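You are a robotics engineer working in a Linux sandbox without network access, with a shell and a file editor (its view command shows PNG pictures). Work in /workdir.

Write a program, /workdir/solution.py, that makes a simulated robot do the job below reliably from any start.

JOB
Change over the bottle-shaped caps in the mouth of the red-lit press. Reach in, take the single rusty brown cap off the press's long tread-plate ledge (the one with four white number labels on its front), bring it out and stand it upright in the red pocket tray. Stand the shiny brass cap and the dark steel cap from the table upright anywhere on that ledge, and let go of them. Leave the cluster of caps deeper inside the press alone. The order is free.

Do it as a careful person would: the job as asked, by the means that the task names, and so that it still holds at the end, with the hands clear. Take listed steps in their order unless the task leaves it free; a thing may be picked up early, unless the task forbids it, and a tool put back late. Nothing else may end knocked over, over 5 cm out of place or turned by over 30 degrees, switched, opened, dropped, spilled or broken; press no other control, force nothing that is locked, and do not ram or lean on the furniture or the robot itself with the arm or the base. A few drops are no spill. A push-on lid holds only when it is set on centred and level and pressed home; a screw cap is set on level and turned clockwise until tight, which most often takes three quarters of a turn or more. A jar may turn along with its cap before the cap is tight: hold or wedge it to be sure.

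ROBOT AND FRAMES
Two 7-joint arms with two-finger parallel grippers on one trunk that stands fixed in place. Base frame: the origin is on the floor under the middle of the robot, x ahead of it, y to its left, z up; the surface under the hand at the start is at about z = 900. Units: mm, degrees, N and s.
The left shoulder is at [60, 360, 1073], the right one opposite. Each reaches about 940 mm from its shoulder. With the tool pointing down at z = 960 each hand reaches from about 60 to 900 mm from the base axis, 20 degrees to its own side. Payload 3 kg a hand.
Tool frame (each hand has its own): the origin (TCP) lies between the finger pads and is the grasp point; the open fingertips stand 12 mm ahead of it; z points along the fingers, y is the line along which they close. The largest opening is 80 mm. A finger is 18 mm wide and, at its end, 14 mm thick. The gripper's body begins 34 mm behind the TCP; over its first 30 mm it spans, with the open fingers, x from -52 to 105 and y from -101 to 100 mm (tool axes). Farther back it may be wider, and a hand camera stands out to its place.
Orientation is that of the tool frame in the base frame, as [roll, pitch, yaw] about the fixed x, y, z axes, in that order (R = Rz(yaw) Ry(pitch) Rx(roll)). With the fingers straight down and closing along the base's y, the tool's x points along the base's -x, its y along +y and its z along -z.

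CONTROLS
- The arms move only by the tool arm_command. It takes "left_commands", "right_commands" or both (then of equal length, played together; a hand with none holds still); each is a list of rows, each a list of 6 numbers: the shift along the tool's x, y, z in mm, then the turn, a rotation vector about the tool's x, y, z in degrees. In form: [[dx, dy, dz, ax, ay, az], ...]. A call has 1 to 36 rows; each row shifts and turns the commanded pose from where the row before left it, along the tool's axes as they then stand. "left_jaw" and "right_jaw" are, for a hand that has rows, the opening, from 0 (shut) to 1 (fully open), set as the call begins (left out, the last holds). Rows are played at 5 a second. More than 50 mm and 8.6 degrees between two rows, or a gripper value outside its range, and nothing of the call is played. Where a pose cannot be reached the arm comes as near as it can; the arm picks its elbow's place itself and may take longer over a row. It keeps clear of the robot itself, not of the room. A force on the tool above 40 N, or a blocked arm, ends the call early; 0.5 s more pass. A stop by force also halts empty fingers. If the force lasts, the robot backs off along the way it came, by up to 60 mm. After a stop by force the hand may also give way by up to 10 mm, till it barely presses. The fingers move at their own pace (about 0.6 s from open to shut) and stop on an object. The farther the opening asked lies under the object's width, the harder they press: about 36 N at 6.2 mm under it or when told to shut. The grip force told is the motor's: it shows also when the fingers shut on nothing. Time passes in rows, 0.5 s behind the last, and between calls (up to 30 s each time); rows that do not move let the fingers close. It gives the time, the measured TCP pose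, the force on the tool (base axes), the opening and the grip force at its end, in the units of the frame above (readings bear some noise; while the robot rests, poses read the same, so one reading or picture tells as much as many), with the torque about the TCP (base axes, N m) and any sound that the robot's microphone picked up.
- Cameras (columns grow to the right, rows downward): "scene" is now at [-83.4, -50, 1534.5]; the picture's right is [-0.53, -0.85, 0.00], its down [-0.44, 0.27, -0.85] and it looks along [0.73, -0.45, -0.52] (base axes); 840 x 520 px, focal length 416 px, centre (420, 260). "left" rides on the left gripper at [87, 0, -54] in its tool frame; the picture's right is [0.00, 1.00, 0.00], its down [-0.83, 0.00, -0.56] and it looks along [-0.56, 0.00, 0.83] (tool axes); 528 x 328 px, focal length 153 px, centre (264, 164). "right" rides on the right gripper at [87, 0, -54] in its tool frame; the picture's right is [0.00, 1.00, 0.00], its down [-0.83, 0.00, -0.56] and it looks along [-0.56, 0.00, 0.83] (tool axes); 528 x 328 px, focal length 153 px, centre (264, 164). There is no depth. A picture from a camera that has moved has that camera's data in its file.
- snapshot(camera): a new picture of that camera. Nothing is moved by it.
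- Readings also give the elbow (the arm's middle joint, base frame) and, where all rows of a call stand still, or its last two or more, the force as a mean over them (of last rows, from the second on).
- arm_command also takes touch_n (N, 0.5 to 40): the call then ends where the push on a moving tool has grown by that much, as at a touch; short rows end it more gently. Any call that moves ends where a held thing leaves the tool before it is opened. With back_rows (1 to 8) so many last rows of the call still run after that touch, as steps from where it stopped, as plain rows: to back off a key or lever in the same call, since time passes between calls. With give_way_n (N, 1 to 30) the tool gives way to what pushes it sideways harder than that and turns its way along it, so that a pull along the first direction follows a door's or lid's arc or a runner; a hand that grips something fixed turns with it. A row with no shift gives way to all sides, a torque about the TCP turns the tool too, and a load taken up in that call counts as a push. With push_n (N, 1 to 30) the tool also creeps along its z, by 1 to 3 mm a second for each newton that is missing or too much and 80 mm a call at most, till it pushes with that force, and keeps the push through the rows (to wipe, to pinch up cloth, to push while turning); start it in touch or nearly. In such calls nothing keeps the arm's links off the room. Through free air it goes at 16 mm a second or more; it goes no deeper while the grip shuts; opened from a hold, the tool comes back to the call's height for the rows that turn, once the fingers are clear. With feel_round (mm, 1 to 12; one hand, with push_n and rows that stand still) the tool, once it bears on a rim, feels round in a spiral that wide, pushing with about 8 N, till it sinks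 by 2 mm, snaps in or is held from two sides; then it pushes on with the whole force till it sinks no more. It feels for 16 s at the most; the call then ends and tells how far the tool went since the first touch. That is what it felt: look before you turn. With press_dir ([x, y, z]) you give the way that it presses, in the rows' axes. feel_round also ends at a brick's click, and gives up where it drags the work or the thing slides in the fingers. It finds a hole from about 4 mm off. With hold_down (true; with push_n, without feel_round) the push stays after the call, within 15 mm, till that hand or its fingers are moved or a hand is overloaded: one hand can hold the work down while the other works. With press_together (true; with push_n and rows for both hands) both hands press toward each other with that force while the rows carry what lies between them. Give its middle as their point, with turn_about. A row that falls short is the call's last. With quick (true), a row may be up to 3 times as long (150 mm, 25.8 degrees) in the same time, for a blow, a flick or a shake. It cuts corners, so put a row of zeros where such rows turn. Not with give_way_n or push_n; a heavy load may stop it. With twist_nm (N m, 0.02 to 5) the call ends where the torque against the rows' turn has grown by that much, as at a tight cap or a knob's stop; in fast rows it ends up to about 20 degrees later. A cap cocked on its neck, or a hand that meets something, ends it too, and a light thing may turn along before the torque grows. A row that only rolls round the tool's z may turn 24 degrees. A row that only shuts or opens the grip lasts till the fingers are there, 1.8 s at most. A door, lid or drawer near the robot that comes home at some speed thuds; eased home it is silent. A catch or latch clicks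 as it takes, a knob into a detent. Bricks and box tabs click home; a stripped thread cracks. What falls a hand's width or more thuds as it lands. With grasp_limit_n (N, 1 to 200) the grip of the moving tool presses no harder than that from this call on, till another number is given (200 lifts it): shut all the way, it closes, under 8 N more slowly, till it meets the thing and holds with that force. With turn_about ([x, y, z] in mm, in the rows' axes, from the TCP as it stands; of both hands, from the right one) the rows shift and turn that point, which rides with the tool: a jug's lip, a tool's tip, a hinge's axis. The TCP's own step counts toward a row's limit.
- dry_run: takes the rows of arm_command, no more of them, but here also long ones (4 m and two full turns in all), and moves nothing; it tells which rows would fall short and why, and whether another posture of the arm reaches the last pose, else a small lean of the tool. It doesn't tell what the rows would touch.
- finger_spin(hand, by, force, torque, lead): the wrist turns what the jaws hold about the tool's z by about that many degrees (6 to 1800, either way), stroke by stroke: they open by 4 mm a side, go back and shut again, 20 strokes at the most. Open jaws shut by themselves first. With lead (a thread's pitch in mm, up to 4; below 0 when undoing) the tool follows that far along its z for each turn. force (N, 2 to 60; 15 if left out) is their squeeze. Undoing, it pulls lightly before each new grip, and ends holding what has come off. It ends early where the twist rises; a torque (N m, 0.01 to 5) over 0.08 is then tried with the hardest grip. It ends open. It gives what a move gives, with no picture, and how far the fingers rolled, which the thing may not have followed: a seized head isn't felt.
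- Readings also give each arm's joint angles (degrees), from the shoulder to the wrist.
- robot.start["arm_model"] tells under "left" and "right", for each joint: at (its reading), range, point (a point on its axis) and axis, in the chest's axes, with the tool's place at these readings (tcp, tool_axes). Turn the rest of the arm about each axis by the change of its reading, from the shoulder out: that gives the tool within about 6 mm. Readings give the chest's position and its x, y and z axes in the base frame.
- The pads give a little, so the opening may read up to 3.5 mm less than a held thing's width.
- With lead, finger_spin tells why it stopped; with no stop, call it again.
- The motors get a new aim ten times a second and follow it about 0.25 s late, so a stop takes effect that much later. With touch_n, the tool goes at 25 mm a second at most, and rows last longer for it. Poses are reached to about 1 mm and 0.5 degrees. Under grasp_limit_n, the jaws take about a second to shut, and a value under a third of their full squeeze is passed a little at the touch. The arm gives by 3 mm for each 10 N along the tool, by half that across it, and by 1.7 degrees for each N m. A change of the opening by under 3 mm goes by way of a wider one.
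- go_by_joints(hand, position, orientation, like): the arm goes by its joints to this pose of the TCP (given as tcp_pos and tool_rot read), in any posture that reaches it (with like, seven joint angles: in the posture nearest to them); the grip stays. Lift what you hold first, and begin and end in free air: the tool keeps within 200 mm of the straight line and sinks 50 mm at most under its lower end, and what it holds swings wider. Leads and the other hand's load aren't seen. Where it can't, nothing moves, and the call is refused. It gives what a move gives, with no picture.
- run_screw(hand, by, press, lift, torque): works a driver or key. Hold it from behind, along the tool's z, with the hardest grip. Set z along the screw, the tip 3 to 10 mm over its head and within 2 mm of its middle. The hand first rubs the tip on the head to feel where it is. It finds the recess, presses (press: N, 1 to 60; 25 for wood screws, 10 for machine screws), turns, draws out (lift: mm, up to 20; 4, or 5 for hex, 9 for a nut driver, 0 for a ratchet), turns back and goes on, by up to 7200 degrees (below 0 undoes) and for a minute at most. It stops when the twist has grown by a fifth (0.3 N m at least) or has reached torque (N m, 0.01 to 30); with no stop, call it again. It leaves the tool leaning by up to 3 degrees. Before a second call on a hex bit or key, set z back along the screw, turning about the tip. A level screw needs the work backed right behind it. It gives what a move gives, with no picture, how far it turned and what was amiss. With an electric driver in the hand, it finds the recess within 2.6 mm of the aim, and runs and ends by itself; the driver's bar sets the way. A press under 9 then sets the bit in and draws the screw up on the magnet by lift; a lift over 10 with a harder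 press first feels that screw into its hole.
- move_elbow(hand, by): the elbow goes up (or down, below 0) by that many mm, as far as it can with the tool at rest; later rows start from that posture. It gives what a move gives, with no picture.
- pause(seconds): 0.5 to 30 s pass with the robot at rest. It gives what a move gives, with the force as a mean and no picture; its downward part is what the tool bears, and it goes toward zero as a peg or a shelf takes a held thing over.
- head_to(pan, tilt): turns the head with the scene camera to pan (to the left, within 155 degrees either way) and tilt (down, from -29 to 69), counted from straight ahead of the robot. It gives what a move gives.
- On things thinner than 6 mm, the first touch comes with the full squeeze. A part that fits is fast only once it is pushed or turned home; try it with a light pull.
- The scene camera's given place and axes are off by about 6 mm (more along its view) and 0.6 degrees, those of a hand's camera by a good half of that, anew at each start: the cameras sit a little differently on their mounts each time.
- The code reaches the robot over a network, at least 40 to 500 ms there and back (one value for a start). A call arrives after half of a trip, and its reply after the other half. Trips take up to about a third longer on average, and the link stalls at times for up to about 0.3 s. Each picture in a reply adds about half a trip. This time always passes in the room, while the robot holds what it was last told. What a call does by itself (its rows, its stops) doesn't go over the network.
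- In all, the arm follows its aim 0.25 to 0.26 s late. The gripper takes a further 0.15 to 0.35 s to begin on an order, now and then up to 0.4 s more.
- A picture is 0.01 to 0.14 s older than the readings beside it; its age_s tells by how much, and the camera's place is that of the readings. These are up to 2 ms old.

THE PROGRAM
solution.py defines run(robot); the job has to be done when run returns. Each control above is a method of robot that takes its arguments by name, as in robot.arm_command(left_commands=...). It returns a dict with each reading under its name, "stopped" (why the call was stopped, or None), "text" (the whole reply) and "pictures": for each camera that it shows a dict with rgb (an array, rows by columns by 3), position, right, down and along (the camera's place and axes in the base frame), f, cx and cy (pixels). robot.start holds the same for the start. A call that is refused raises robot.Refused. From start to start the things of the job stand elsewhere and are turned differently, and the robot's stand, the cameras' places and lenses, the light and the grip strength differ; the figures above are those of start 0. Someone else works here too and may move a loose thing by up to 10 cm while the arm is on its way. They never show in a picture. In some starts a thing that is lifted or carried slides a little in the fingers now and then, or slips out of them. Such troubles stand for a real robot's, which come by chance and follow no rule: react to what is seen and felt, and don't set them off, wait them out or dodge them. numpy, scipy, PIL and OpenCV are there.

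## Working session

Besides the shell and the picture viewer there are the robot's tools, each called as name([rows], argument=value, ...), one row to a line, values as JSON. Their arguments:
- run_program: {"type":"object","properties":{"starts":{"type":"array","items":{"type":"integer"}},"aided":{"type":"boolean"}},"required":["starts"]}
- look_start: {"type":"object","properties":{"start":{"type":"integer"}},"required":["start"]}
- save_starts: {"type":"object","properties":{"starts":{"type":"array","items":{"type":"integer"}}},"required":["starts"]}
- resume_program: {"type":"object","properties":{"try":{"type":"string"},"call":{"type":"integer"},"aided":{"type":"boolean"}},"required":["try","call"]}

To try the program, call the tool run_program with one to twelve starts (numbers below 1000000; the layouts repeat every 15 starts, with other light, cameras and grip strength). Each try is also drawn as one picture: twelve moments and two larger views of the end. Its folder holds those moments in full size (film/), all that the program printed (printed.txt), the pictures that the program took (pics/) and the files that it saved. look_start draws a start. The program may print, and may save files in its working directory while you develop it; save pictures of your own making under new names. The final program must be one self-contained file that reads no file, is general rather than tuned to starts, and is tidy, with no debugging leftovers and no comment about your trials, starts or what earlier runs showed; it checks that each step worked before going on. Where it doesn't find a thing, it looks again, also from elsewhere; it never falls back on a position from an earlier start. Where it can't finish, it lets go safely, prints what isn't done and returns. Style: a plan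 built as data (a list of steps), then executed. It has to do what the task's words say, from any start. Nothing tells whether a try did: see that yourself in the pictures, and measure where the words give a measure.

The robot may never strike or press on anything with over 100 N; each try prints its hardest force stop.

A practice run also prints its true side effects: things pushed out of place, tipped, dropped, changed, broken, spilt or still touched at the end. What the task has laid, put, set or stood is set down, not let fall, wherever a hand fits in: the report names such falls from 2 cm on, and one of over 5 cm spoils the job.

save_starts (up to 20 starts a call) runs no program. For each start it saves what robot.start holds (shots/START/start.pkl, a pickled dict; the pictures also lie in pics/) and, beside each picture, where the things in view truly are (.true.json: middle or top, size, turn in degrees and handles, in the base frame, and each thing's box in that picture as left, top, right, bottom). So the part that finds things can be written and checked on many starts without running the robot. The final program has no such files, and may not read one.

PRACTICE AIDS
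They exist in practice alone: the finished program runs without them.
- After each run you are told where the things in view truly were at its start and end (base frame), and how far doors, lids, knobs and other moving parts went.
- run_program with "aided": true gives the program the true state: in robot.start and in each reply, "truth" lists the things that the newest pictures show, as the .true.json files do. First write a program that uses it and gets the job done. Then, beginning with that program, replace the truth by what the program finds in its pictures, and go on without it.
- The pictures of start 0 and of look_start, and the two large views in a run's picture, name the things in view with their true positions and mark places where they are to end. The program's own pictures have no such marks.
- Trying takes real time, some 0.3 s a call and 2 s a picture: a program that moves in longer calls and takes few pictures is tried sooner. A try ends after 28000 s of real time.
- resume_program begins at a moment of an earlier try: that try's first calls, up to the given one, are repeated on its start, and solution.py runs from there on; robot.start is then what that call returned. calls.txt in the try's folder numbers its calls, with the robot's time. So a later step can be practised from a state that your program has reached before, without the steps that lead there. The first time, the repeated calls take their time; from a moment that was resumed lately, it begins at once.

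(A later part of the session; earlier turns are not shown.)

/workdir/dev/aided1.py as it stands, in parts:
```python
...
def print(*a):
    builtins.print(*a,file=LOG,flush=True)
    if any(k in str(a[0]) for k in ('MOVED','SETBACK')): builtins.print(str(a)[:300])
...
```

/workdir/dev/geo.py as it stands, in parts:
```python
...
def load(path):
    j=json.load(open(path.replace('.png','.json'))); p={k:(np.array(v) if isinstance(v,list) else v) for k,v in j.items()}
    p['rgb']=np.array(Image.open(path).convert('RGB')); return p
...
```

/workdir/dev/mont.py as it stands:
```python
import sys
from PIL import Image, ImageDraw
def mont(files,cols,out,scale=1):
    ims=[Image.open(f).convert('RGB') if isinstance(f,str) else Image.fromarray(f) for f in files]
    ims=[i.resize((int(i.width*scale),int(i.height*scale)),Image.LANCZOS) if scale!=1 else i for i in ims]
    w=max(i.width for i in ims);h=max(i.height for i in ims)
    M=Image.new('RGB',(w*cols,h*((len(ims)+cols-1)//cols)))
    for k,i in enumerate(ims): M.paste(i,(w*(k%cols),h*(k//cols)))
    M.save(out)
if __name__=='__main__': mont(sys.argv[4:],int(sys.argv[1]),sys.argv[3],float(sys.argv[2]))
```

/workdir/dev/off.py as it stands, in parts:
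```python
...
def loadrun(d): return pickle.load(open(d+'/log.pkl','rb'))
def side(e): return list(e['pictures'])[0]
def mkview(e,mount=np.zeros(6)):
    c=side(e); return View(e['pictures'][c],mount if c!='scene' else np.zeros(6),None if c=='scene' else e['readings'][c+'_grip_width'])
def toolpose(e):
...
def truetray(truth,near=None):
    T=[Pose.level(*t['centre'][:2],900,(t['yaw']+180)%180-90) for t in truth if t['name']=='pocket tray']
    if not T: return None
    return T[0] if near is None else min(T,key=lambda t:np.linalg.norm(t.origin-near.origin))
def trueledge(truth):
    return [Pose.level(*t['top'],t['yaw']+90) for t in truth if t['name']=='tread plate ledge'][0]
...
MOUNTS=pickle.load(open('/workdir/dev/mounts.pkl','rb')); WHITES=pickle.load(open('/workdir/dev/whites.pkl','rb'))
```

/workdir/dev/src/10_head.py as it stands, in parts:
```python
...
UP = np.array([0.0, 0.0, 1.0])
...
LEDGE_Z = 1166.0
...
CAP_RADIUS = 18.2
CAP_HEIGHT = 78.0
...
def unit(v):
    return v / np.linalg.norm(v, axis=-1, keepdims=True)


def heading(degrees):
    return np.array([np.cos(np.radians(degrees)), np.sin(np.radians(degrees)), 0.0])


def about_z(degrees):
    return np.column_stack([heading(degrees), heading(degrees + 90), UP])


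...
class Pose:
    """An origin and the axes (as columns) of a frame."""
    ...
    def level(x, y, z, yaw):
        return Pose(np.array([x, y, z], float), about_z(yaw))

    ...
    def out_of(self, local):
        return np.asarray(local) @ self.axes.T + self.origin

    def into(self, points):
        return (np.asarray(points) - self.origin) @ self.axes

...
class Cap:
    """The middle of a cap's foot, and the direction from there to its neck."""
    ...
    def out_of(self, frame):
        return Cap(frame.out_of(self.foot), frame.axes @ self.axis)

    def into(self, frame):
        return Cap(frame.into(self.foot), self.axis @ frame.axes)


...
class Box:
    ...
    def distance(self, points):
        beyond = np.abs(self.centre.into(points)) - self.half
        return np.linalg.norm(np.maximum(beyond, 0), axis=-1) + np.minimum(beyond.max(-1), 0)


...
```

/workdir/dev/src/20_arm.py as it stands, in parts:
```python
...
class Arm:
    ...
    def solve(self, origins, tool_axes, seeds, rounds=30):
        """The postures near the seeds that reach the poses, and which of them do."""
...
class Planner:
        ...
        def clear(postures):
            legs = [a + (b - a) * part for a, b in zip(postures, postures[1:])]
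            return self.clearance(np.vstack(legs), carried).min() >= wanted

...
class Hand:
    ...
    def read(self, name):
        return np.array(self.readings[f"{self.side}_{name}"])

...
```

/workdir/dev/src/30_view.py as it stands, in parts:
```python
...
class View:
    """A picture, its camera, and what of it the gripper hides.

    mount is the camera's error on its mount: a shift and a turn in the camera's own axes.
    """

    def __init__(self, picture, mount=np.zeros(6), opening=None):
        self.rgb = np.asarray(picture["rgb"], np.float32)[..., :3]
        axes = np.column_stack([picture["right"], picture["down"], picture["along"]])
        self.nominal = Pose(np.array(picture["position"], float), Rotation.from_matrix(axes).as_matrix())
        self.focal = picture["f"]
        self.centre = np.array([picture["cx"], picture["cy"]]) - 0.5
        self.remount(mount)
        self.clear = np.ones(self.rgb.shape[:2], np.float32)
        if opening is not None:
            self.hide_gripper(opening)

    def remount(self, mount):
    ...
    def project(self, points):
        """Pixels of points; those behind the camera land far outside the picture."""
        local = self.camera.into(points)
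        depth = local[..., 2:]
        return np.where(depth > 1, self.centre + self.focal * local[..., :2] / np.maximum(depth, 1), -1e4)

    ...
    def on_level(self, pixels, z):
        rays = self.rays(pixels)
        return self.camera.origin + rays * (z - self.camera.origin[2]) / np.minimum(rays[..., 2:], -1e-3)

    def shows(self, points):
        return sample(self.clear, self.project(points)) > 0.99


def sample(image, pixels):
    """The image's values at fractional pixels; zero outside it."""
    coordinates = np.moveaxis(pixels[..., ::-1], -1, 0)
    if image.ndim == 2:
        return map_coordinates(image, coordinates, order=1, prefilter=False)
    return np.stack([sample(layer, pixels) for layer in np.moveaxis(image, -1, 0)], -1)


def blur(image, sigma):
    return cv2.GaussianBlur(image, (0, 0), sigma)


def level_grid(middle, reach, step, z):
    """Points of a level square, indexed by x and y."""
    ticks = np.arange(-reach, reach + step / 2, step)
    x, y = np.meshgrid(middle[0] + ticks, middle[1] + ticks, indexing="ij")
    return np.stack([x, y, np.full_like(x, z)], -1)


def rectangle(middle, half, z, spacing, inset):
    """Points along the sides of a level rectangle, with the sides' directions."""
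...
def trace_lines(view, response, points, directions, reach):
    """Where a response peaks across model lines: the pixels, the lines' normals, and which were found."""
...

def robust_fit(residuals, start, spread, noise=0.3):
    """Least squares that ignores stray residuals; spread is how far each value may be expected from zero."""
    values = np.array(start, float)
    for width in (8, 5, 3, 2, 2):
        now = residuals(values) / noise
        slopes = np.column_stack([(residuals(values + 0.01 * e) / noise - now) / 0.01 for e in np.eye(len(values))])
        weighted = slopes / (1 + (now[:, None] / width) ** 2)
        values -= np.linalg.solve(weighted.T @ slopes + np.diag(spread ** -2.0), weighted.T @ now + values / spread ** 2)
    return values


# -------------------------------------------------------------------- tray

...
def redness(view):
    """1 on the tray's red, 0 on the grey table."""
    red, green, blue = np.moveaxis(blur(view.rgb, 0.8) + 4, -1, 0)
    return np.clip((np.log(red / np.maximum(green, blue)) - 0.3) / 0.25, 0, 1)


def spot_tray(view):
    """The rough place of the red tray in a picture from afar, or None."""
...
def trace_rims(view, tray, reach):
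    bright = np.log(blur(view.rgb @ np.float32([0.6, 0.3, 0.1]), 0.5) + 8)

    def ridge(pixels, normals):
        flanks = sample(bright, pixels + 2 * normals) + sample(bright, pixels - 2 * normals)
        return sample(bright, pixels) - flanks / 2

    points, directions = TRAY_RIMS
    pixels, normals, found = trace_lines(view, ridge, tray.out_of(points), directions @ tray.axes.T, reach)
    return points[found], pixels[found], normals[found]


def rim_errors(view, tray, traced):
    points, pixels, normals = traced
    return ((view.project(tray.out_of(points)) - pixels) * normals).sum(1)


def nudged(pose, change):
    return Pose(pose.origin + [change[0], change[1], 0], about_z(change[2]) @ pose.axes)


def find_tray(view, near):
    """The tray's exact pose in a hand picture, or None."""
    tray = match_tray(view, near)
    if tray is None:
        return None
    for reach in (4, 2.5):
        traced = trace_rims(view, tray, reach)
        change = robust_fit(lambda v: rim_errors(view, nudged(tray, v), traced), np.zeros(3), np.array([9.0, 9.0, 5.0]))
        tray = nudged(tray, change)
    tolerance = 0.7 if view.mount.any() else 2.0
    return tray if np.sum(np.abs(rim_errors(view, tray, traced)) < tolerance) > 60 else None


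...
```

View /tmp/a.png

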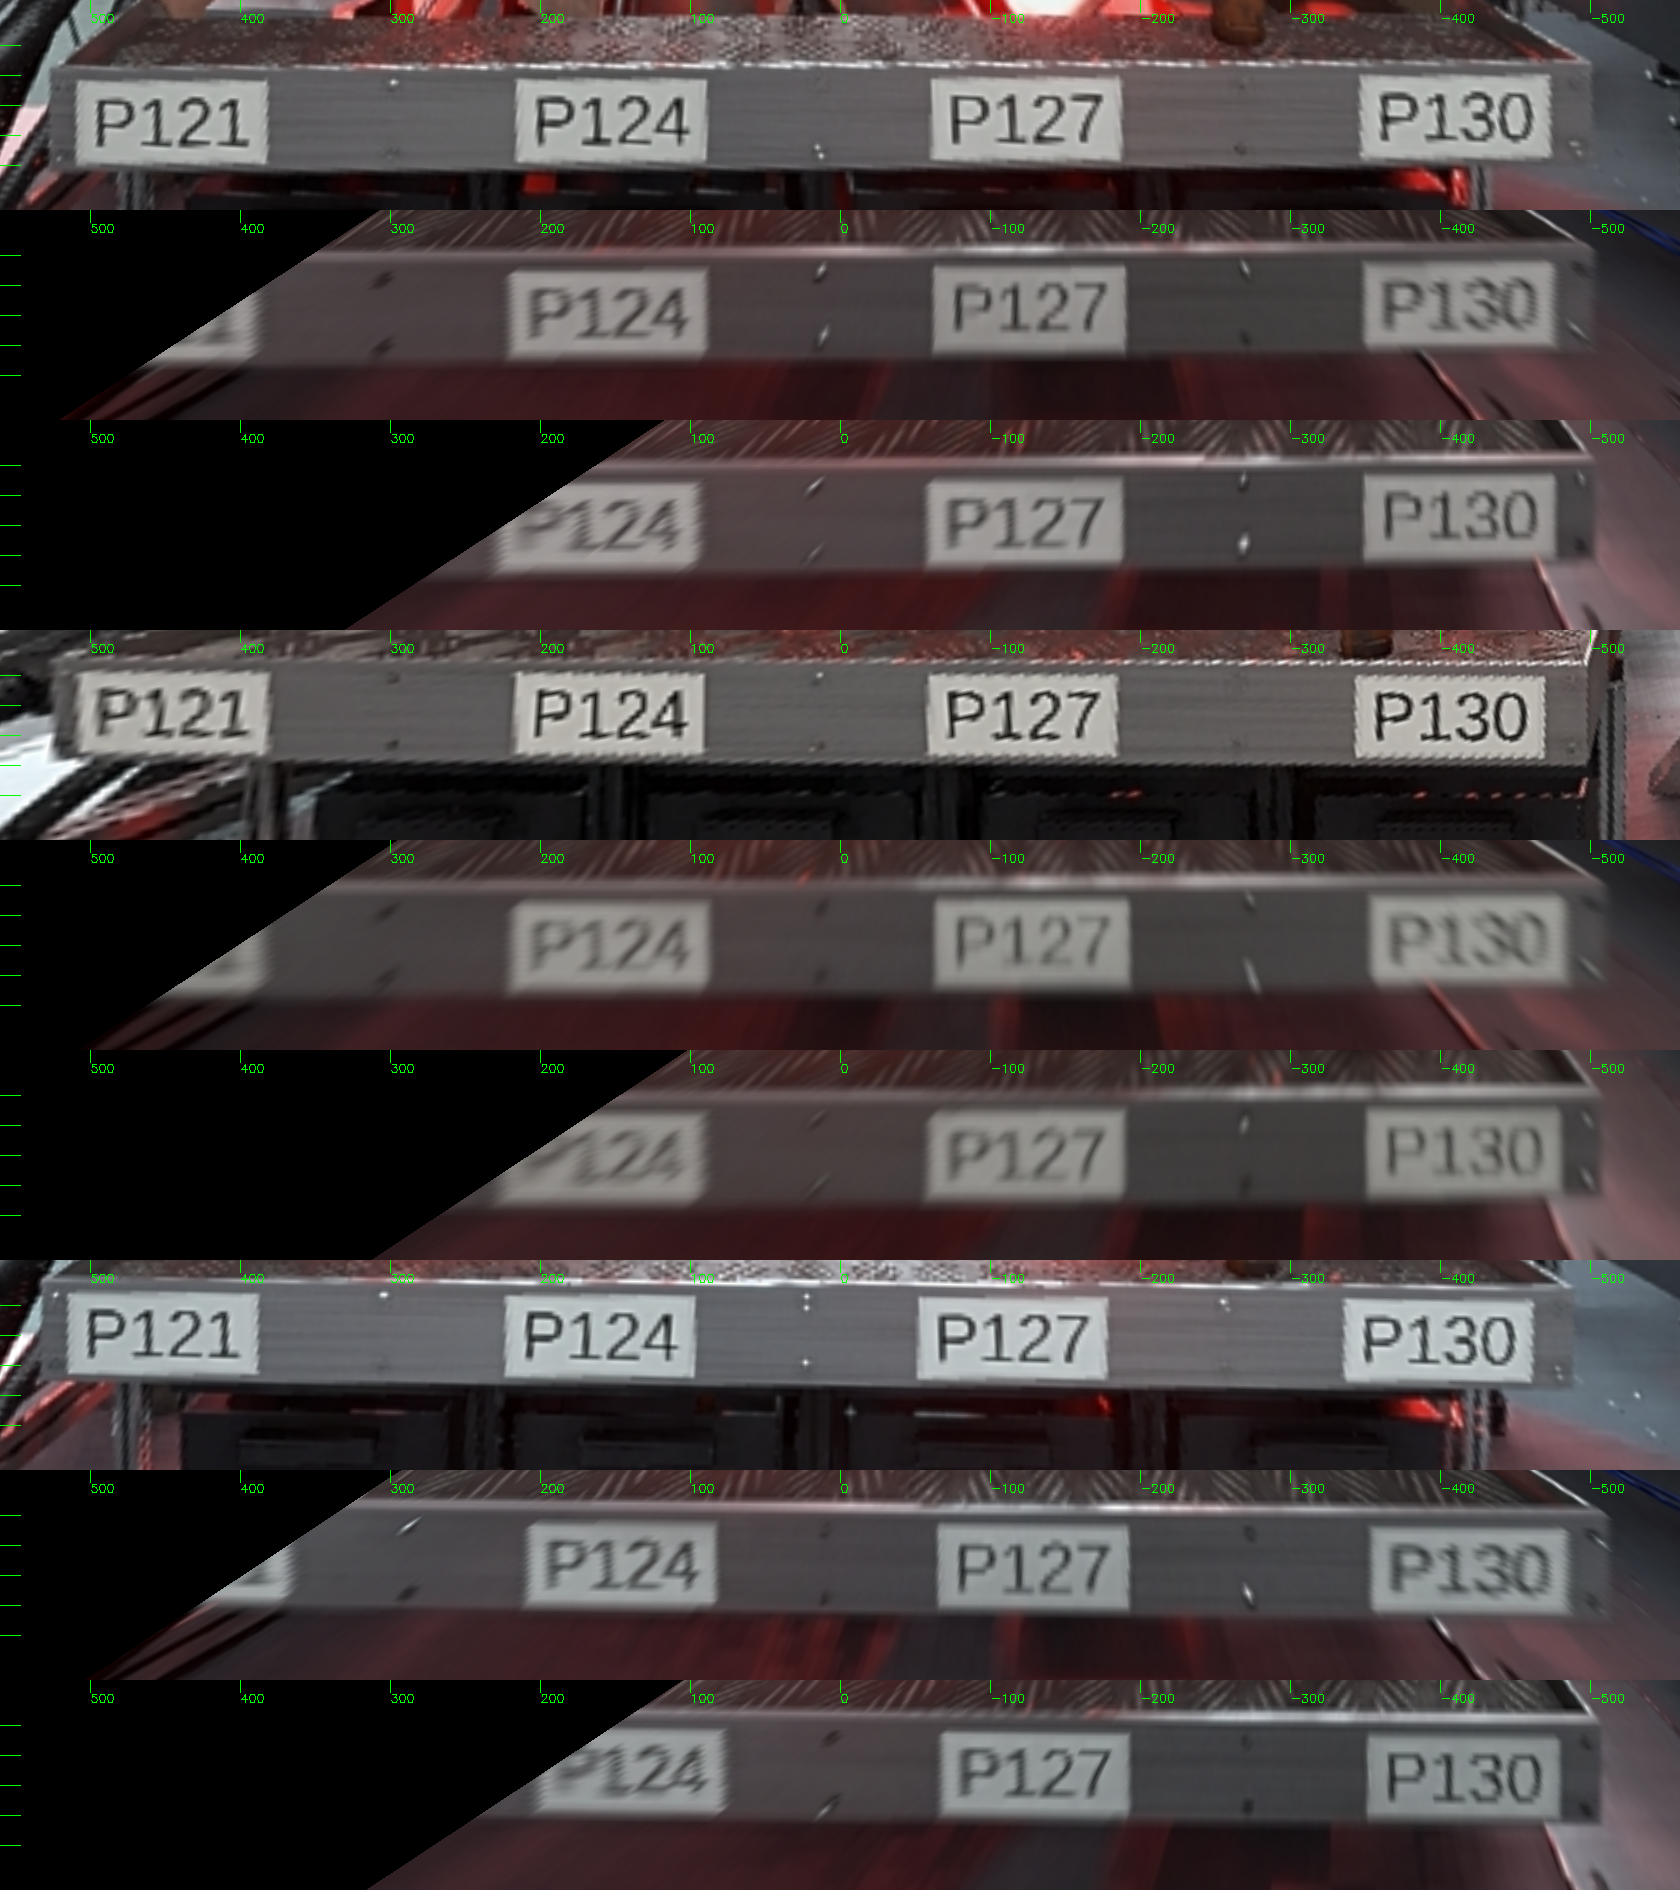

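```bash
cd /workdir/dev; python - <<'E'
s=open('src/30_view.py').read()
s=s.replace("rim_errors","line_errors")
# move shared helpers in front of the tray section
a=s.index("def line_errors"); b=s.index("def find_tray")
shared=s[a:b]; s=s[:a]+s[b:]
s=s.replace("# -------------------------------------------------------------------- tray", shared.replace("line_errors(view, tray, traced)","line_errors(view, frame, traced)").replace("tray.out_of","frame.out_of")+"# -------------------------------------------------------------------- tray")
s=s.replace('''def blur(image, sigma):
    return cv2.GaussianBlur(image, (0, 0), sigma)
''','''def blur(image, sigma):
    return cv2.GaussianBlur(image, (0, 0), sigma)


def ramp(values, zero, one):
    return np.clip((values - zero) / (one - zero), 0, 1)
''')
s=s.replace("return np.clip((np.log(red / np.maximum(green, blue)) - 0.3) / 0.25, 0, 1)","return ramp(np.log(red / np.maximum(green, blue)), 0.3, 0.55)")
s=s.replace("def robust_fit(residuals, start, spread, noise=0.3):","def robust_fit(residuals, start, spread, noise=0.3):")
open('src/30_view.py','w').write(s.rstrip()+"\n\n\n")
E
cat > src/32_ledge.py <<'E'
# ------------------------------------------------------------------- ledge

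LABELS = np.array([(-75.0, y, -17.5) for y in (447.0, 152.0, -127.0, -414.0)])
LABEL_HALF = np.array([0.0, 63.5, 27.5])


def whiteness(view):
    """Brightness, with the writing on the labels wiped out."""
    return np.log(cv2.morphologyEx(blur(view.rgb.min(-1), 0.6), cv2.MORPH_CLOSE, np.ones((5, 5))) + 8)


def match_ledge(view, x_range, y_range, least_labels):
    """The ledge's rough pose from the row of white labels on its front, or None."""
    white = whiteness(view) * view.clear
    inside = [(0, y, z) for y in (-50, 0, 50) for z in (-15, 15)]
    beside = [(0, y, z) for y in (-80, 80) for z in (-15, 15)]
    probes = LABELS[:, None] + np.array(inside + beside)
    x, y = np.meshgrid(np.arange(*x_range, 10.0), np.arange(*y_range, 10.0))
    origins = np.column_stack([x.ravel(), y.ravel(), np.full(x.size, LEDGE_Z)])
    best = (0, None)
    for yaw in np.arange(-15, 16, 3.0):
        values = sample(white, view.project(origins[:, None, None] + probes @ about_z(yaw).T))
        contrast = np.clip(values[..., :6].min(-1) - values[..., 6:].max(-1), 0, 0.5) * (values.min(-1) > 1)
        score = contrast.sum(1) * ((contrast > 0.08).sum(1) >= least_labels)
        if score.max() > best[0]:
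            best = (score.max(), Pose.level(*origins[np.argmax(score)], yaw))
    return best[1]


def find_ledge(view, near):
    """The ledge's exact pose in a hand picture, or None."""
    x, y, _ = near.origin
    ledge = match_ledge(view, (x - 100, x + 100), (y - 100, y + 100), 2)
    if ledge is None:
        return None
    white = whiteness(view)

    def edge(pixels, normals):
        return np.abs(sample(white, pixels + normals) - sample(white, pixels - normals))

    flat, directions = rectangle((0, 0), LABEL_HALF[1:], 0, 10, 8)
    points = (LABELS[:, None] + np.roll(flat, 1, 1)).reshape(-1, 3)
    directions = np.tile(np.roll(directions, 1, 1), (len(LABELS), 1))
    for reach in (5, 3):
        pixels, normals, found = trace_lines(view, edge, ledge.out_of(points), directions @ ledge.axes.T, reach)
        traced = points[found], pixels[found], normals[found]
        ledge = refit(view, ledge, traced)
    return ledge if np.sum(np.abs(line_errors(view, ledge, traced)) < 1.5) > 30 else None


E
python - <<'E'
s=open('/workdir/dev/src/30_view.py').read()
s=s.replace('''        change = robust_fit(lambda v: line_errors(view, nudged(tray, v), traced), np.zeros(3), np.array([9.0, 9.0, 5.0]))
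        tray = nudged(tray, change)
''','''        tray = refit(view, tray, traced)
''')
s=s.replace("# -------------------------------------------------------------------- tray",'''def refit(view, frame, traced):
    """A level frame, shifted and turned so that its lines fall on the traced ones."""
    spread = np.array([9.0, 9.0, 5.0])
    return nudged(frame, robust_fit(lambda v: line_errors(view, nudged(frame, v), traced), np.zeros(3), spread))


# -------------------------------------------------------------------- tray''')
open('/workdir/dev/src/30_view.py','w').write(s)
E
cat > t5.py <<'E'
exec(open('/workdir/dev/off.py').read())
def err(a,b): return None if a is None else np.r_[(a.origin-b.origin)[:2],a.yaw-b.yaw].round(1)
for d in MOUNTS:
    L=loadrun(d); ld=trueledge(L[0]['truth']); t0=time.time()
    r=[match_ledge(View(e['pictures']['scene']),(650,1150),(-900,1100),4) for e in L[:2]]; t1=time.time()
    print(d[-8:],[err(x,ld) for x in r],round(t1-t0,1),[err(find_ledge(mkview(e,MOUNTS[d]),r[1] or ld),ld) for e in L if e['tag']=='ledge'])
E
python t5.py | sed 's/array//g'
```

```text
5_start0 [None, ([ 5.,  0., -3.])] 0.7 [([0.3, 0.3, 0.1]), ([0.2, 1.5, 0. ])]
5_start6 [None, None] 0.7 [([-0.4, -1.3,  0.1]), ([-0.1,  0.5, -0.1])]
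6_start1 [None, ([5., 0., 0.])] 0.7 [([-2.1,  0.3,  0.5]), ([-3.6,  1.8,  0.4])]
_start10 [([  5., -10.,   0.]), ([  5., -10.,   0.])] 0.6 [([-1.5,  0.1,  0.3]), ([-2.4,  1.6,  0.2])]
_start11 [None, ([5., 0., 0.])] 0.6 [([-0.6, -0.1,  0.1]), ([-0.9,  1.8,  0. ])]
_start13 [([ 5., 10.,  0.]), ([ 5., 10.,  0.])] 0.6 [([-1.3, -0.4,  0. ]), ([-1.6,  0.7,  0. ])]
6_start2 [None, ([  5., -10.,   0.])] 0.7 [([-0.4,  1. ,  0.2]), ([-0.6,  2.5,  0.1])]
6_start3 [([-15.,   0.,   0.]), ([  5., -10.,   0.])] 0.7 [([-1.1,  0.4,  0.4]), ([-2.3,  2. ,  0.3])]
6_start4 [([25.,  0.,  0.]), ([15.,  0.,  0.])] 0.7 [([-1.5,  0.3,  0.2]), ([-2.3,  1.5,  0.1])]
6_start5 [None, ([  5., -10.,   0.])] 0.7 [([-0.3, -0.5,  0. ]), ([-0. ,  0.7, -0.1])]
6_start6 [None, None] 0.7 [([-2.6, -1.7,  0.3]), ([-3.3,  0.1,  0.2])]
6_start7 [([5., 0., 0.]), ([5., 0., 0.])] 0.7 [([-1.6,  0.1,  0.5]), ([-3.1,  1.4,  0.5])]
6_start8 [([35., 10.,  0.]), ([35., 10.,  0.])] 0.7 [([ 0.8, -2.6, -0.2]), ([ 2.4, -1.2, -0.3])]
6_start9 [([  5., -10.,   0.]), ([  5., -10.,   0.])] 0.6 [([-1.1,  0.6,  0.2]), ([-1.8,  2.1,  0.1])]
```

```bash
cd /workdir/dev; sed -i 's/values\[..., :6\].min(-1) - values\[..., 6:\].max(-1)/values[..., :6].min(-1) - values[..., 6:].mean(-1)/; s/for y in (-80, 80) for z/for y in (-77, 77) for z/' src/32_ledge.py
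cat > t5.py <<'E'
exec(open('/workdir/dev/off.py').read())
import json
def err(a,b): return None if a is None else np.r_[(a.origin-b.origin)[:2],a.yaw-b.yaw].round().astype(int).tolist()
print(os.listdir('/workdir/shots/0/pics'))
for k in range(20):
    S=pickle.load(open(f'/workdir/shots/{k}/start.pkl','rb'))
    T=json.load(open(glob.glob(f'/workdir/shots/{k}/pics/*scene.true.json')[0])); T=T if isinstance(T,list) else [v for v in T.values() if isinstance(v,list)][0]
    ld=trueledge(T); tr=truetray(T)
    V={c:View(p,opening=None if c=='scene' else 80) for c,p in S['pictures'].items()}
    print(k,ld.origin[:2],[(c[0],err(match_ledge(v,(650,1150),(-900,1100),4),ld)) for c,v in V.items()],'tray',[(c[0],(lambda t:None if t is None else err(t,tr)[:2])(spot_tray(v))) for c,v in V.items()])
for d in MOUNTS:
    L=loadrun(d); print(err(match_ledge(View(L[1]['pictures']['scene']),(650,1150),(-900,1100),4),trueledge(L[0]['truth'])),end=' ')
E
python t5.py
```

```text
['000_scene.png', '000_left.json', '000_left.png', '000_scene.json', '000_scene.true.json', '000_right.true.json', '000_right.png', '000_left.true.json', '000_right.json']
0 [ 905. -150.] [('s', None), ('r', None), ('l', None)] tray [('s', [5, 5]), ('r', [-1, 6]), ('l', [2, -4])]
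1 [905. -50.] [('s', None), ('r', None), ('l', None)] tray [('s', [6, -2]), ('r', [1, 5]), ('l', [0, -2])]
2 [855.   0.] [('s', None), ('r', None), ('l', None)] tray [('s', [-1, -3]), ('r', [463, -11]), ('l', [7, -8])]
3 [ 855. -100.] [('s', [-5, 10, 0]), ('r', None), ('l', None)] tray [('s', [-6, 2]), ('r', [0, 3]), ('l', [2, -7])]
4 [ 855. -100.] [('s', [15, 0, 0]), ('r', None), ('l', None)] tray [('s', [16, -6]), ('r', [-4, -2]), ('l', [0, -1])]
5 [ 855. -100.] [('s', None), ('r', None), ('l', None)] tray [('s', [6, -8]), ('r', [3, 2]), ('l', [3, -10])]
6 [905. 650.] [('s', [15, 20, 0]), ('r', None), ('l', None)] tray [('s', [12, 15]), ('r', None), ('l', [-1, -5])]
7 [ 855. -150.] [('s', [15, -10, 0]), ('r', None), ('l', None)] tray [('s', [10, -10]), ('r', [0, -6]), ('l', [-1, -8])]
8 [905. -50.] [('s', [25, 10, 0]), ('r', None), ('l', None)] tray [('s', [17, -2]), ('r', [0, -5]), ('l', [26, -15])]
9 [ 855. -100.] [('s', [-5, -10, 0]), ('r', None), ('l', None)] tray [('s', [-4, -8]), ('r', [13, 13]), ('l', [-1, -12])]
10 [855.   0.] [('s', [5, -10, 0]), ('r', None), ('l', None)] tray [('s', [8, -8]), ('r', [1, 6]), ('l', [2, -7])]
11 [905.  50.] [('s', None), ('r', None), ('l', None)] tray [('s', [8, -5]), ('r', [1, -4]), ('l', [2, -14])]
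12 [ 855. -100.] [('s', [-185, -500, 6]), ('r', None), ('l', None)] tray [('s', [7, -9]), ('r', [1, -5]), ('l', [-2, -18])]
13 [905.  50.] [('s', [5, 10, 0]), ('r', None), ('l', None)] tray [('s', [5, 3]), ('r', [2, 2]), ('l', [5, -13])]
14 [855. -50.] [('s', None), ('r', None), ('l', None)] tray [('s', [7, 5]), ('r', [4, 2]), ('l', [-3, -8])]
15 [ 905. -150.] [('s', None), ('r', None), ('l', None)] tray [('s', [7, -7]), ('r', [5, 0]), ('l', [3, 1])]
16 [905. -50.] [('s', [5, -10, -3]), ('r', None), ('l', None)] tray [('s', [3, -8]), ('r', None), ('l', [0, -8])]
17 [855.   0.] [('s', [5, 0, 0]), ('r', None), ('l', None)] tray [('s', [3, -12]), ('r', [0, 3]), ('l', [1, -5])]
18 [ 855. -100.] [('s', None), ('r', None), ('l', None)] tray [('s', [7, -3]), ('r', [7, -2]), ('l', [3, -9])]
19 [ 855. -100.] [('s', [15, 0, -3]), ('r', None), ('l', None)] tray [('s', [10, -1]), ('r', [22, 0]), ('l', [10, -5])]
[5, 0, -3] [15, 20, 0] [5, 0, 0] [5, -10, 0] [5, 0, 0] [5, 10, 0] [5, -10, 0] [-5, 0, 0] [15, 0, 0] [5, -10, 0] [35, 20, 3] [5, 0, 0] [25, 10, 0] [-15, -10, 0] 
```

```bash
cd /workdir/dev; cat > t5.py <<'E'
exec(open('/workdir/dev/off.py').read())
def con(view,l):
    white = whiteness(view) * view.clear
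    inside = [(0, y, z) for y in (-50, 0, 50) for z in (-15, 15)]
    beside = [(0, y, z) for y in (-77, 77) for z in (-15, 15)]
    values=sample(white,view.project(l.out_of(LABELS[:, None] + np.array(inside + beside))))
    return (values[..., :6].min(-1) - values[..., 6:].mean(-1)), (values[..., :6].min(-1) - np.sort(values[..., 6:],-1)[:,2])
for k in range(20):
    S=pickle.load(open(f'/workdir/shots/{k}/start.pkl','rb')); v=View(S['pictures']['scene']); l=match_ledge(v,(650,1150),(-900,1100),4)
    if l: print(k,*con(v,l))
for d in MOUNTS:
    L=loadrun(d); v=View(L[1]['pictures']['scene']); l=match_ledge(v,(650,1150),(-900,1100),4); print(d[-6:],*con(v,l))
mont([f'/workdir/shots/{k}/pics/000_scene.png' for k in (12,0,1,14)],2,'/tmp/a.png',0.8)
E
python t5.py
```

```text
3 [0.45 0.51 0.57 0.54] [0.02 0.5  0.57 0.52]
4 [0.59 0.53 0.57 0.51] [0.54 0.5  0.56 0.51]
6 [0.51 0.61 0.62 0.6 ] [0.62 0.61 0.62 0.59]
7 [0.54 0.51 0.57 0.6 ] [0.53 0.51 0.55 0.58]
8 [0.49 0.46 0.54 0.57] [0.44 0.44 0.55 0.55]
9 [0.6  0.57 0.57 0.59] [0.58 0.55 0.57 0.58]
10 [0.59 0.54 0.54 0.53] [0.55 0.52 0.54 0.53]
12 [0.17 0.15 0.11 0.19] [ 0.02 -0.31 -0.25 -0.06]
13 [0.6  0.56 0.58 0.57] [0.58 0.55 0.58 0.54]
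16 [0.64 0.63 0.61 0.62] [0.6  0.61 0.61 0.6 ]
17 [0.65 0.61 0.61 0.6 ] [0.62 0.59 0.61 0.6 ]
19 [0.6  0.58 0.58 0.61] [0.57 0.55 0.55 0.59]
start0 [0.58 0.57 0.58 0.6 ] [0.55 0.57 0.56 0.59]
start6 [0.51 0.62 0.63 0.6 ] [0.63 0.62 0.62 0.59]
start1 [0.6  0.62 0.59 0.6 ] [0.59 0.6  0.59 0.6 ]
tart10 [0.59 0.56 0.53 0.54] [0.57 0.54 0.53 0.53]
tart11 [0.61 0.56 0.58 0.58] [0.58 0.55 0.58 0.57]
tart13 [0.61 0.58 0.56 0.59] [0.6  0.57 0.56 0.56]
start2 [0.55 0.57 0.55 0.58] [0.55 0.56 0.54 0.57]
start3 [0.42 0.59 0.55 0.62] [0.43 0.58 0.54 0.6 ]
start4 [0.59 0.56 0.59 0.58] [0.55 0.54 0.58 0.57]
start5 [0.57 0.56 0.57 0.55] [0.55 0.54 0.56 0.54]
start6 [0.55 0.61 0.55 0.51] [0.62 0.61 0.56 0.51]
start7 [0.59 0.55 0.58 0.61] [0.56 0.54 0.57 0.6 ]
start8 [0.55 0.54 0.57 0.59] [0.5  0.51 0.56 0.57]
start9 [0.64 0.52 0.57 0.5 ] [0.53 0.5  0.56 0.49]
```

View /tmp/a.png

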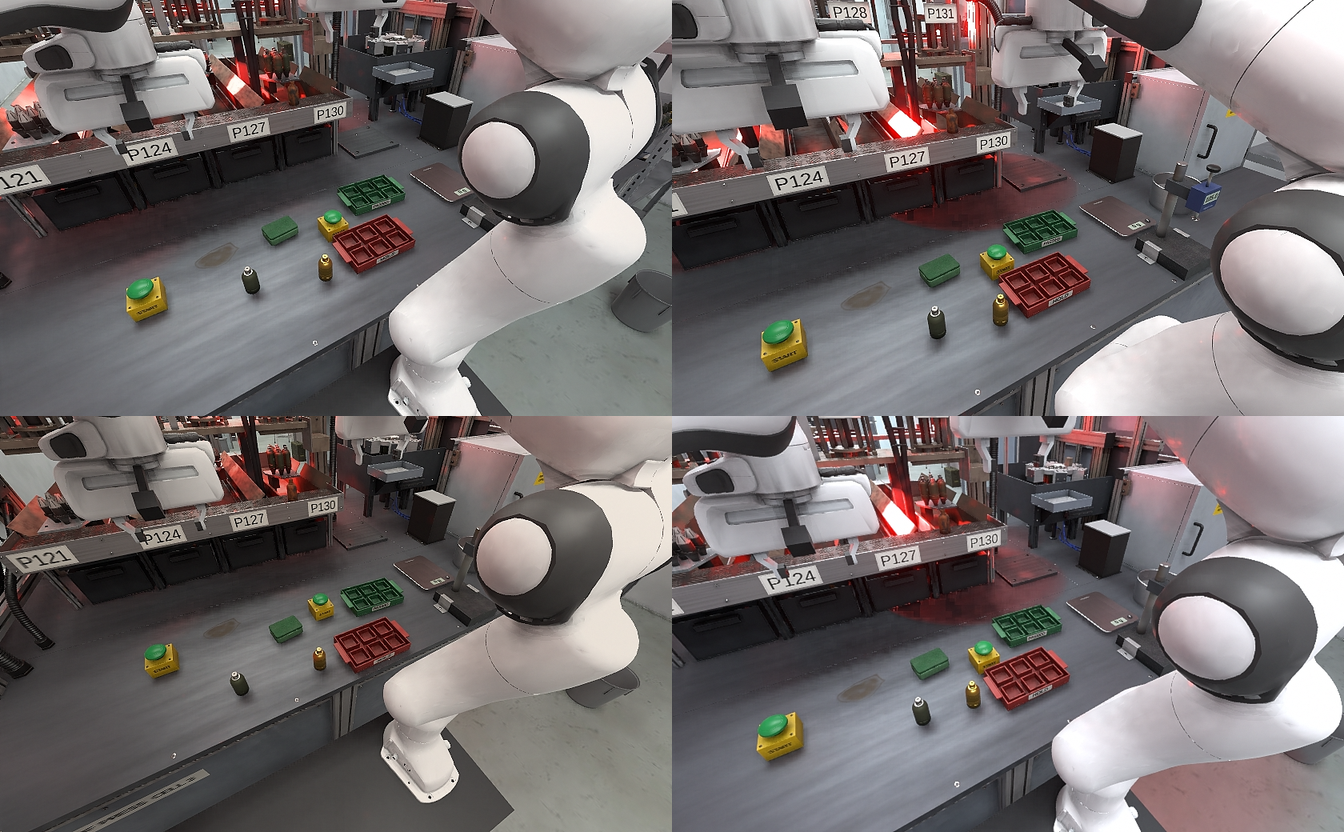

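```bash
cd /workdir/dev; sed -i 's/(contrast > 0.08)/(contrast > 0.3)/; s/values\[..., 6:\].mean(-1), 0, 0.5)/values[..., 6:].mean(-1), 0, 0.7)/' src/32_ledge.py
python - <<'E'
s=open('/workdir/dev/src/30_view.py').read()
s=s.replace('''    mount is the camera's error on its mount: a shift and a turn in the camera's own axes.
    """

    def __init__(self, picture, mount=np.zeros(6), opening=None):
''','''    mount is the camera's error on its mount: a shift and a turn in the camera's own axes.
    grey is the colour in which the camera shows the table.
    """

    def __init__(self, picture, opening=None, mount=np.zeros(6), grey=np.full(3, 110.0)):
        self.grey = grey
''')
open('/workdir/dev/src/30_view.py','w').write(s)
s=open('/workdir/dev/off.py').read()
s=s.replace('''def mkview(e,mount=np.zeros(6)):
    c=side(e); return View(e['pictures'][c],mount if c!='scene' else np.zeros(6),None if c=='scene' else e['readings'][c+'_grip_width'])''','''def mkview(e,mount=np.zeros(6),grey=np.full(3,110.)):
    c=side(e); return View(e['pictures'][c],None if c=='scene' else e['readings'][c+'_grip_width'],mount if c!='scene' else np.zeros(6),grey)''')
open('/workdir/dev/off.py','w').write(s)
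E
cat > src/34_caps.py <<'E'
# -------------------------------------------------------------------- caps

CAP_PROFILE = np.array([(0, 18.2), (50, 18.2), (54, 17), (58, 14.5), (61, 11), (62.5, 9), (64, 9), (64.5, 7), (78, 7)]).T
SHOULDER_TOP = 61.0

# The ways in which a cap's pose may be varied in a fit: shifts and turns, by columns.
SLIDES = np.eye(6)[:, :2]
SLIDES_AND_SWIVELS = np.eye(6)[:, [0, 1, 5]]
MOVES_FREELY = np.eye(6)


def tints(view):
    """Red over green, green over blue, and brightness, as logarithms and against the table's grey."""
    red, green, blue = np.moveaxis(np.log((blur(view.rgb, 0.7) + 4) / (view.grey + 4)), -1, 0)
    return red - green, green - blue, green


def cap_colour(view, kind):
    """For each pixel, from 0 to 1, how much it has the colour of that cap, in white or in red light."""
    red, yellow, bright = tints(view)
    if kind == "rusty":
        return (ramp(yellow - 0.08 * red, 0.11, 0.19) * ramp(red - yellow, -0.08, 0.0)
                * ramp(red, 1.1, 0.9) * ramp(yellow, 0.8, 0.7) * ramp(bright, 0.0, -0.2))
    if kind == "brass":
        return ramp(yellow - 0.3 * red, 0.25, 0.5) * ramp(yellow - 0.4 * red, 1.3, 1.1) * ramp(red, -0.15, -0.05)
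    return (ramp(yellow - 0.1 * red, 0.13, 0.21) * ramp(yellow, 0.45, 0.38)
            * ramp(red, -0.22, -0.12) * ramp(red, 0.45, 0.2) * ramp(bright, -0.05, -0.25))


def varied(cap, twist):
    axis = Rotation.from_rotvec(twist[3:], degrees=True).apply(cap.axis)
    return Cap(cap.middle + twist[:3] - axis * CAP_HEIGHT / 2, axis)


class Patch:
    """Rays of a view through a square around a place, and how much of a cap's colour each one meets."""

    def __init__(self, view, kind, middle, reach=66.0, step=3.0):
        self.eye, self.painted = view.camera.origin, kind == "steel"
        ahead = unit(middle - self.eye)
        right = unit(np.cross(view.camera.axes[:, 1], ahead))
        points = middle + level_grid((0, 0), reach, step, 0)[..., :2] @ [right, np.cross(ahead, right)]
        colour = sample(cap_colour(view, kind), view.project(points))
        colour = cv2.morphologyEx(colour, cv2.MORPH_CLOSE, cv2.getStructuringElement(cv2.MORPH_ELLIPSE, (5, 5)))
        shown = view.shows(points)
        self.rays, self.colour = unit(points[shown] - self.eye), colour[shown]

    def covered(self, cap, softness):
        """How much each ray is covered by the cap's body, and by its neck."""
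        eye = self.eye - cap.foot
        ranges = (self.rays @ (cap.middle - self.eye))[:, None] + np.linspace(-42, 42, 29)
        height = eye @ cap.axis + ranges * (self.rays @ cap.axis)[:, None]
        radial = np.sqrt(np.abs(eye @ eye + ranges * (ranges + 2 * (self.rays @ eye)[:, None]) - height ** 2))
        beside = radial - np.interp(height, *CAP_PROFILE)
        gaps = [np.maximum(beside, np.maximum(low - height, height - high)).min(1)
                for low, high in ((0, SHOULDER_TOP), (SHOULDER_TOP - 2, CAP_HEIGHT))]
        return [0.5 - 0.5 * np.tanh(gap / softness) for gap in gaps]

    def compare(self, cap, softness):
        """The colour to be expected and that seen. The steel cap's bare neck says nothing."""
        body, neck = self.covered(cap, softness)
        if self.painted:
            return body * (1 - neck), self.colour * (1 - neck)
        return np.maximum(body, neck), self.colour

    def agreement(self, cap):
        """1 where the cap's outline holds all of the colour and nothing else."""
        expected, seen = self.compare(cap, 1.0)
        return 2 * np.minimum(expected, seen).sum() / (expected.sum() + seen.sum() + 5)


def fit_cap(patches, cap, freedoms, softnesses=(8, 6, 4, 3, 2, 1.5, 1.5)):
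    """The cap's pose that best explains the patches, and the poorest agreement among them."""
    def errors(trial, softness):
        return np.concatenate([np.subtract(*patch.compare(trial, softness)) for patch in patches])

    for softness in softnesses:
        now = errors(cap, softness)
        slopes = np.column_stack([(errors(varied(cap, 0.3 * way), softness) - now) / 0.3 for way in freedoms.T])
        weighted = slopes * np.where(now > 0, 0.5, 1.0)[:, None]
        change = np.linalg.solve(weighted.T @ slopes + 2e-3 * np.eye(freedoms.shape[1]), weighted.T @ now)
        cap = varied(cap, -1.4 * freedoms @ change)
    return cap, min(patch.agreement(cap) for patch in patches)


def cap_blobs(view, kind):
    """The middle pixels and areas of the spots that have a cap's colour."""
    spots = (blur(cap_colour(view, kind), 1.5) * view.clear > 0.5).astype(np.uint8)
    count, _, stats, middles = cv2.connectedComponentsWithStats(spots)
    return [(middles[k], stats[k, cv2.CC_STAT_AREA]) for k in range(1, count)]


def resting_caps(view, kind, level, region):
    """The caps that may stand or lie at a level, inside a region, as (cap, agreement)."""
    found = []
    for pixel, area in cap_blobs(view, kind):
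        middle = view.on_level(pixel, level + 25)
        local = view.camera.into(middle)
        if region.distance(middle) > 0 or not 200 < area * local[2] ** 3 / np.linalg.norm(local) / view.focal ** 2 < 4500:
            continue
        patches = [Patch(view, kind, middle, step=4.0)]
        found.append(fit_cap(patches, Cap(view.on_level(pixel, level + 34) - 34 * UP, UP), SLIDES))
        lying = view.on_level(pixel, level + CAP_RADIUS)
        guesses = [Cap(lying - 32 * heading(yaw), heading(yaw)) for yaw in range(0, 360, 20)]
        guess = max(guesses, key=patches[0].agreement)
        for start in (guess, Cap(guess.foot + 64 * guess.axis, -guess.axis)):
            found.append(fit_cap(patches, start, SLIDES_AND_SWIVELS))
    return found


E
cat > t6.py <<'E'
exec(open('/workdir/dev/off.py').read())
d='/workdir/runs/006_start'+sys.argv[1]; L=loadrun(d); ims=[]
for i in [2,5,7,8,15,16,24,28,31]:
    if i>=len(L): continue
    e=L[i]; v=mkview(e,MOUNTS[d],WHITES[d])
    ims.append(np.uint8(np.where(v.clear[...,None]>0,v.rgb,v.rgb*[.5,.5,1]))); ims.append(np.uint8(255*np.stack([cap_colour(v,k) for k in ('rusty','brass','steel')],-1)))
mont(ims,4,'/tmp/a.png',0.9)
E
python t6.py 10
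```

```text
(no output)
```

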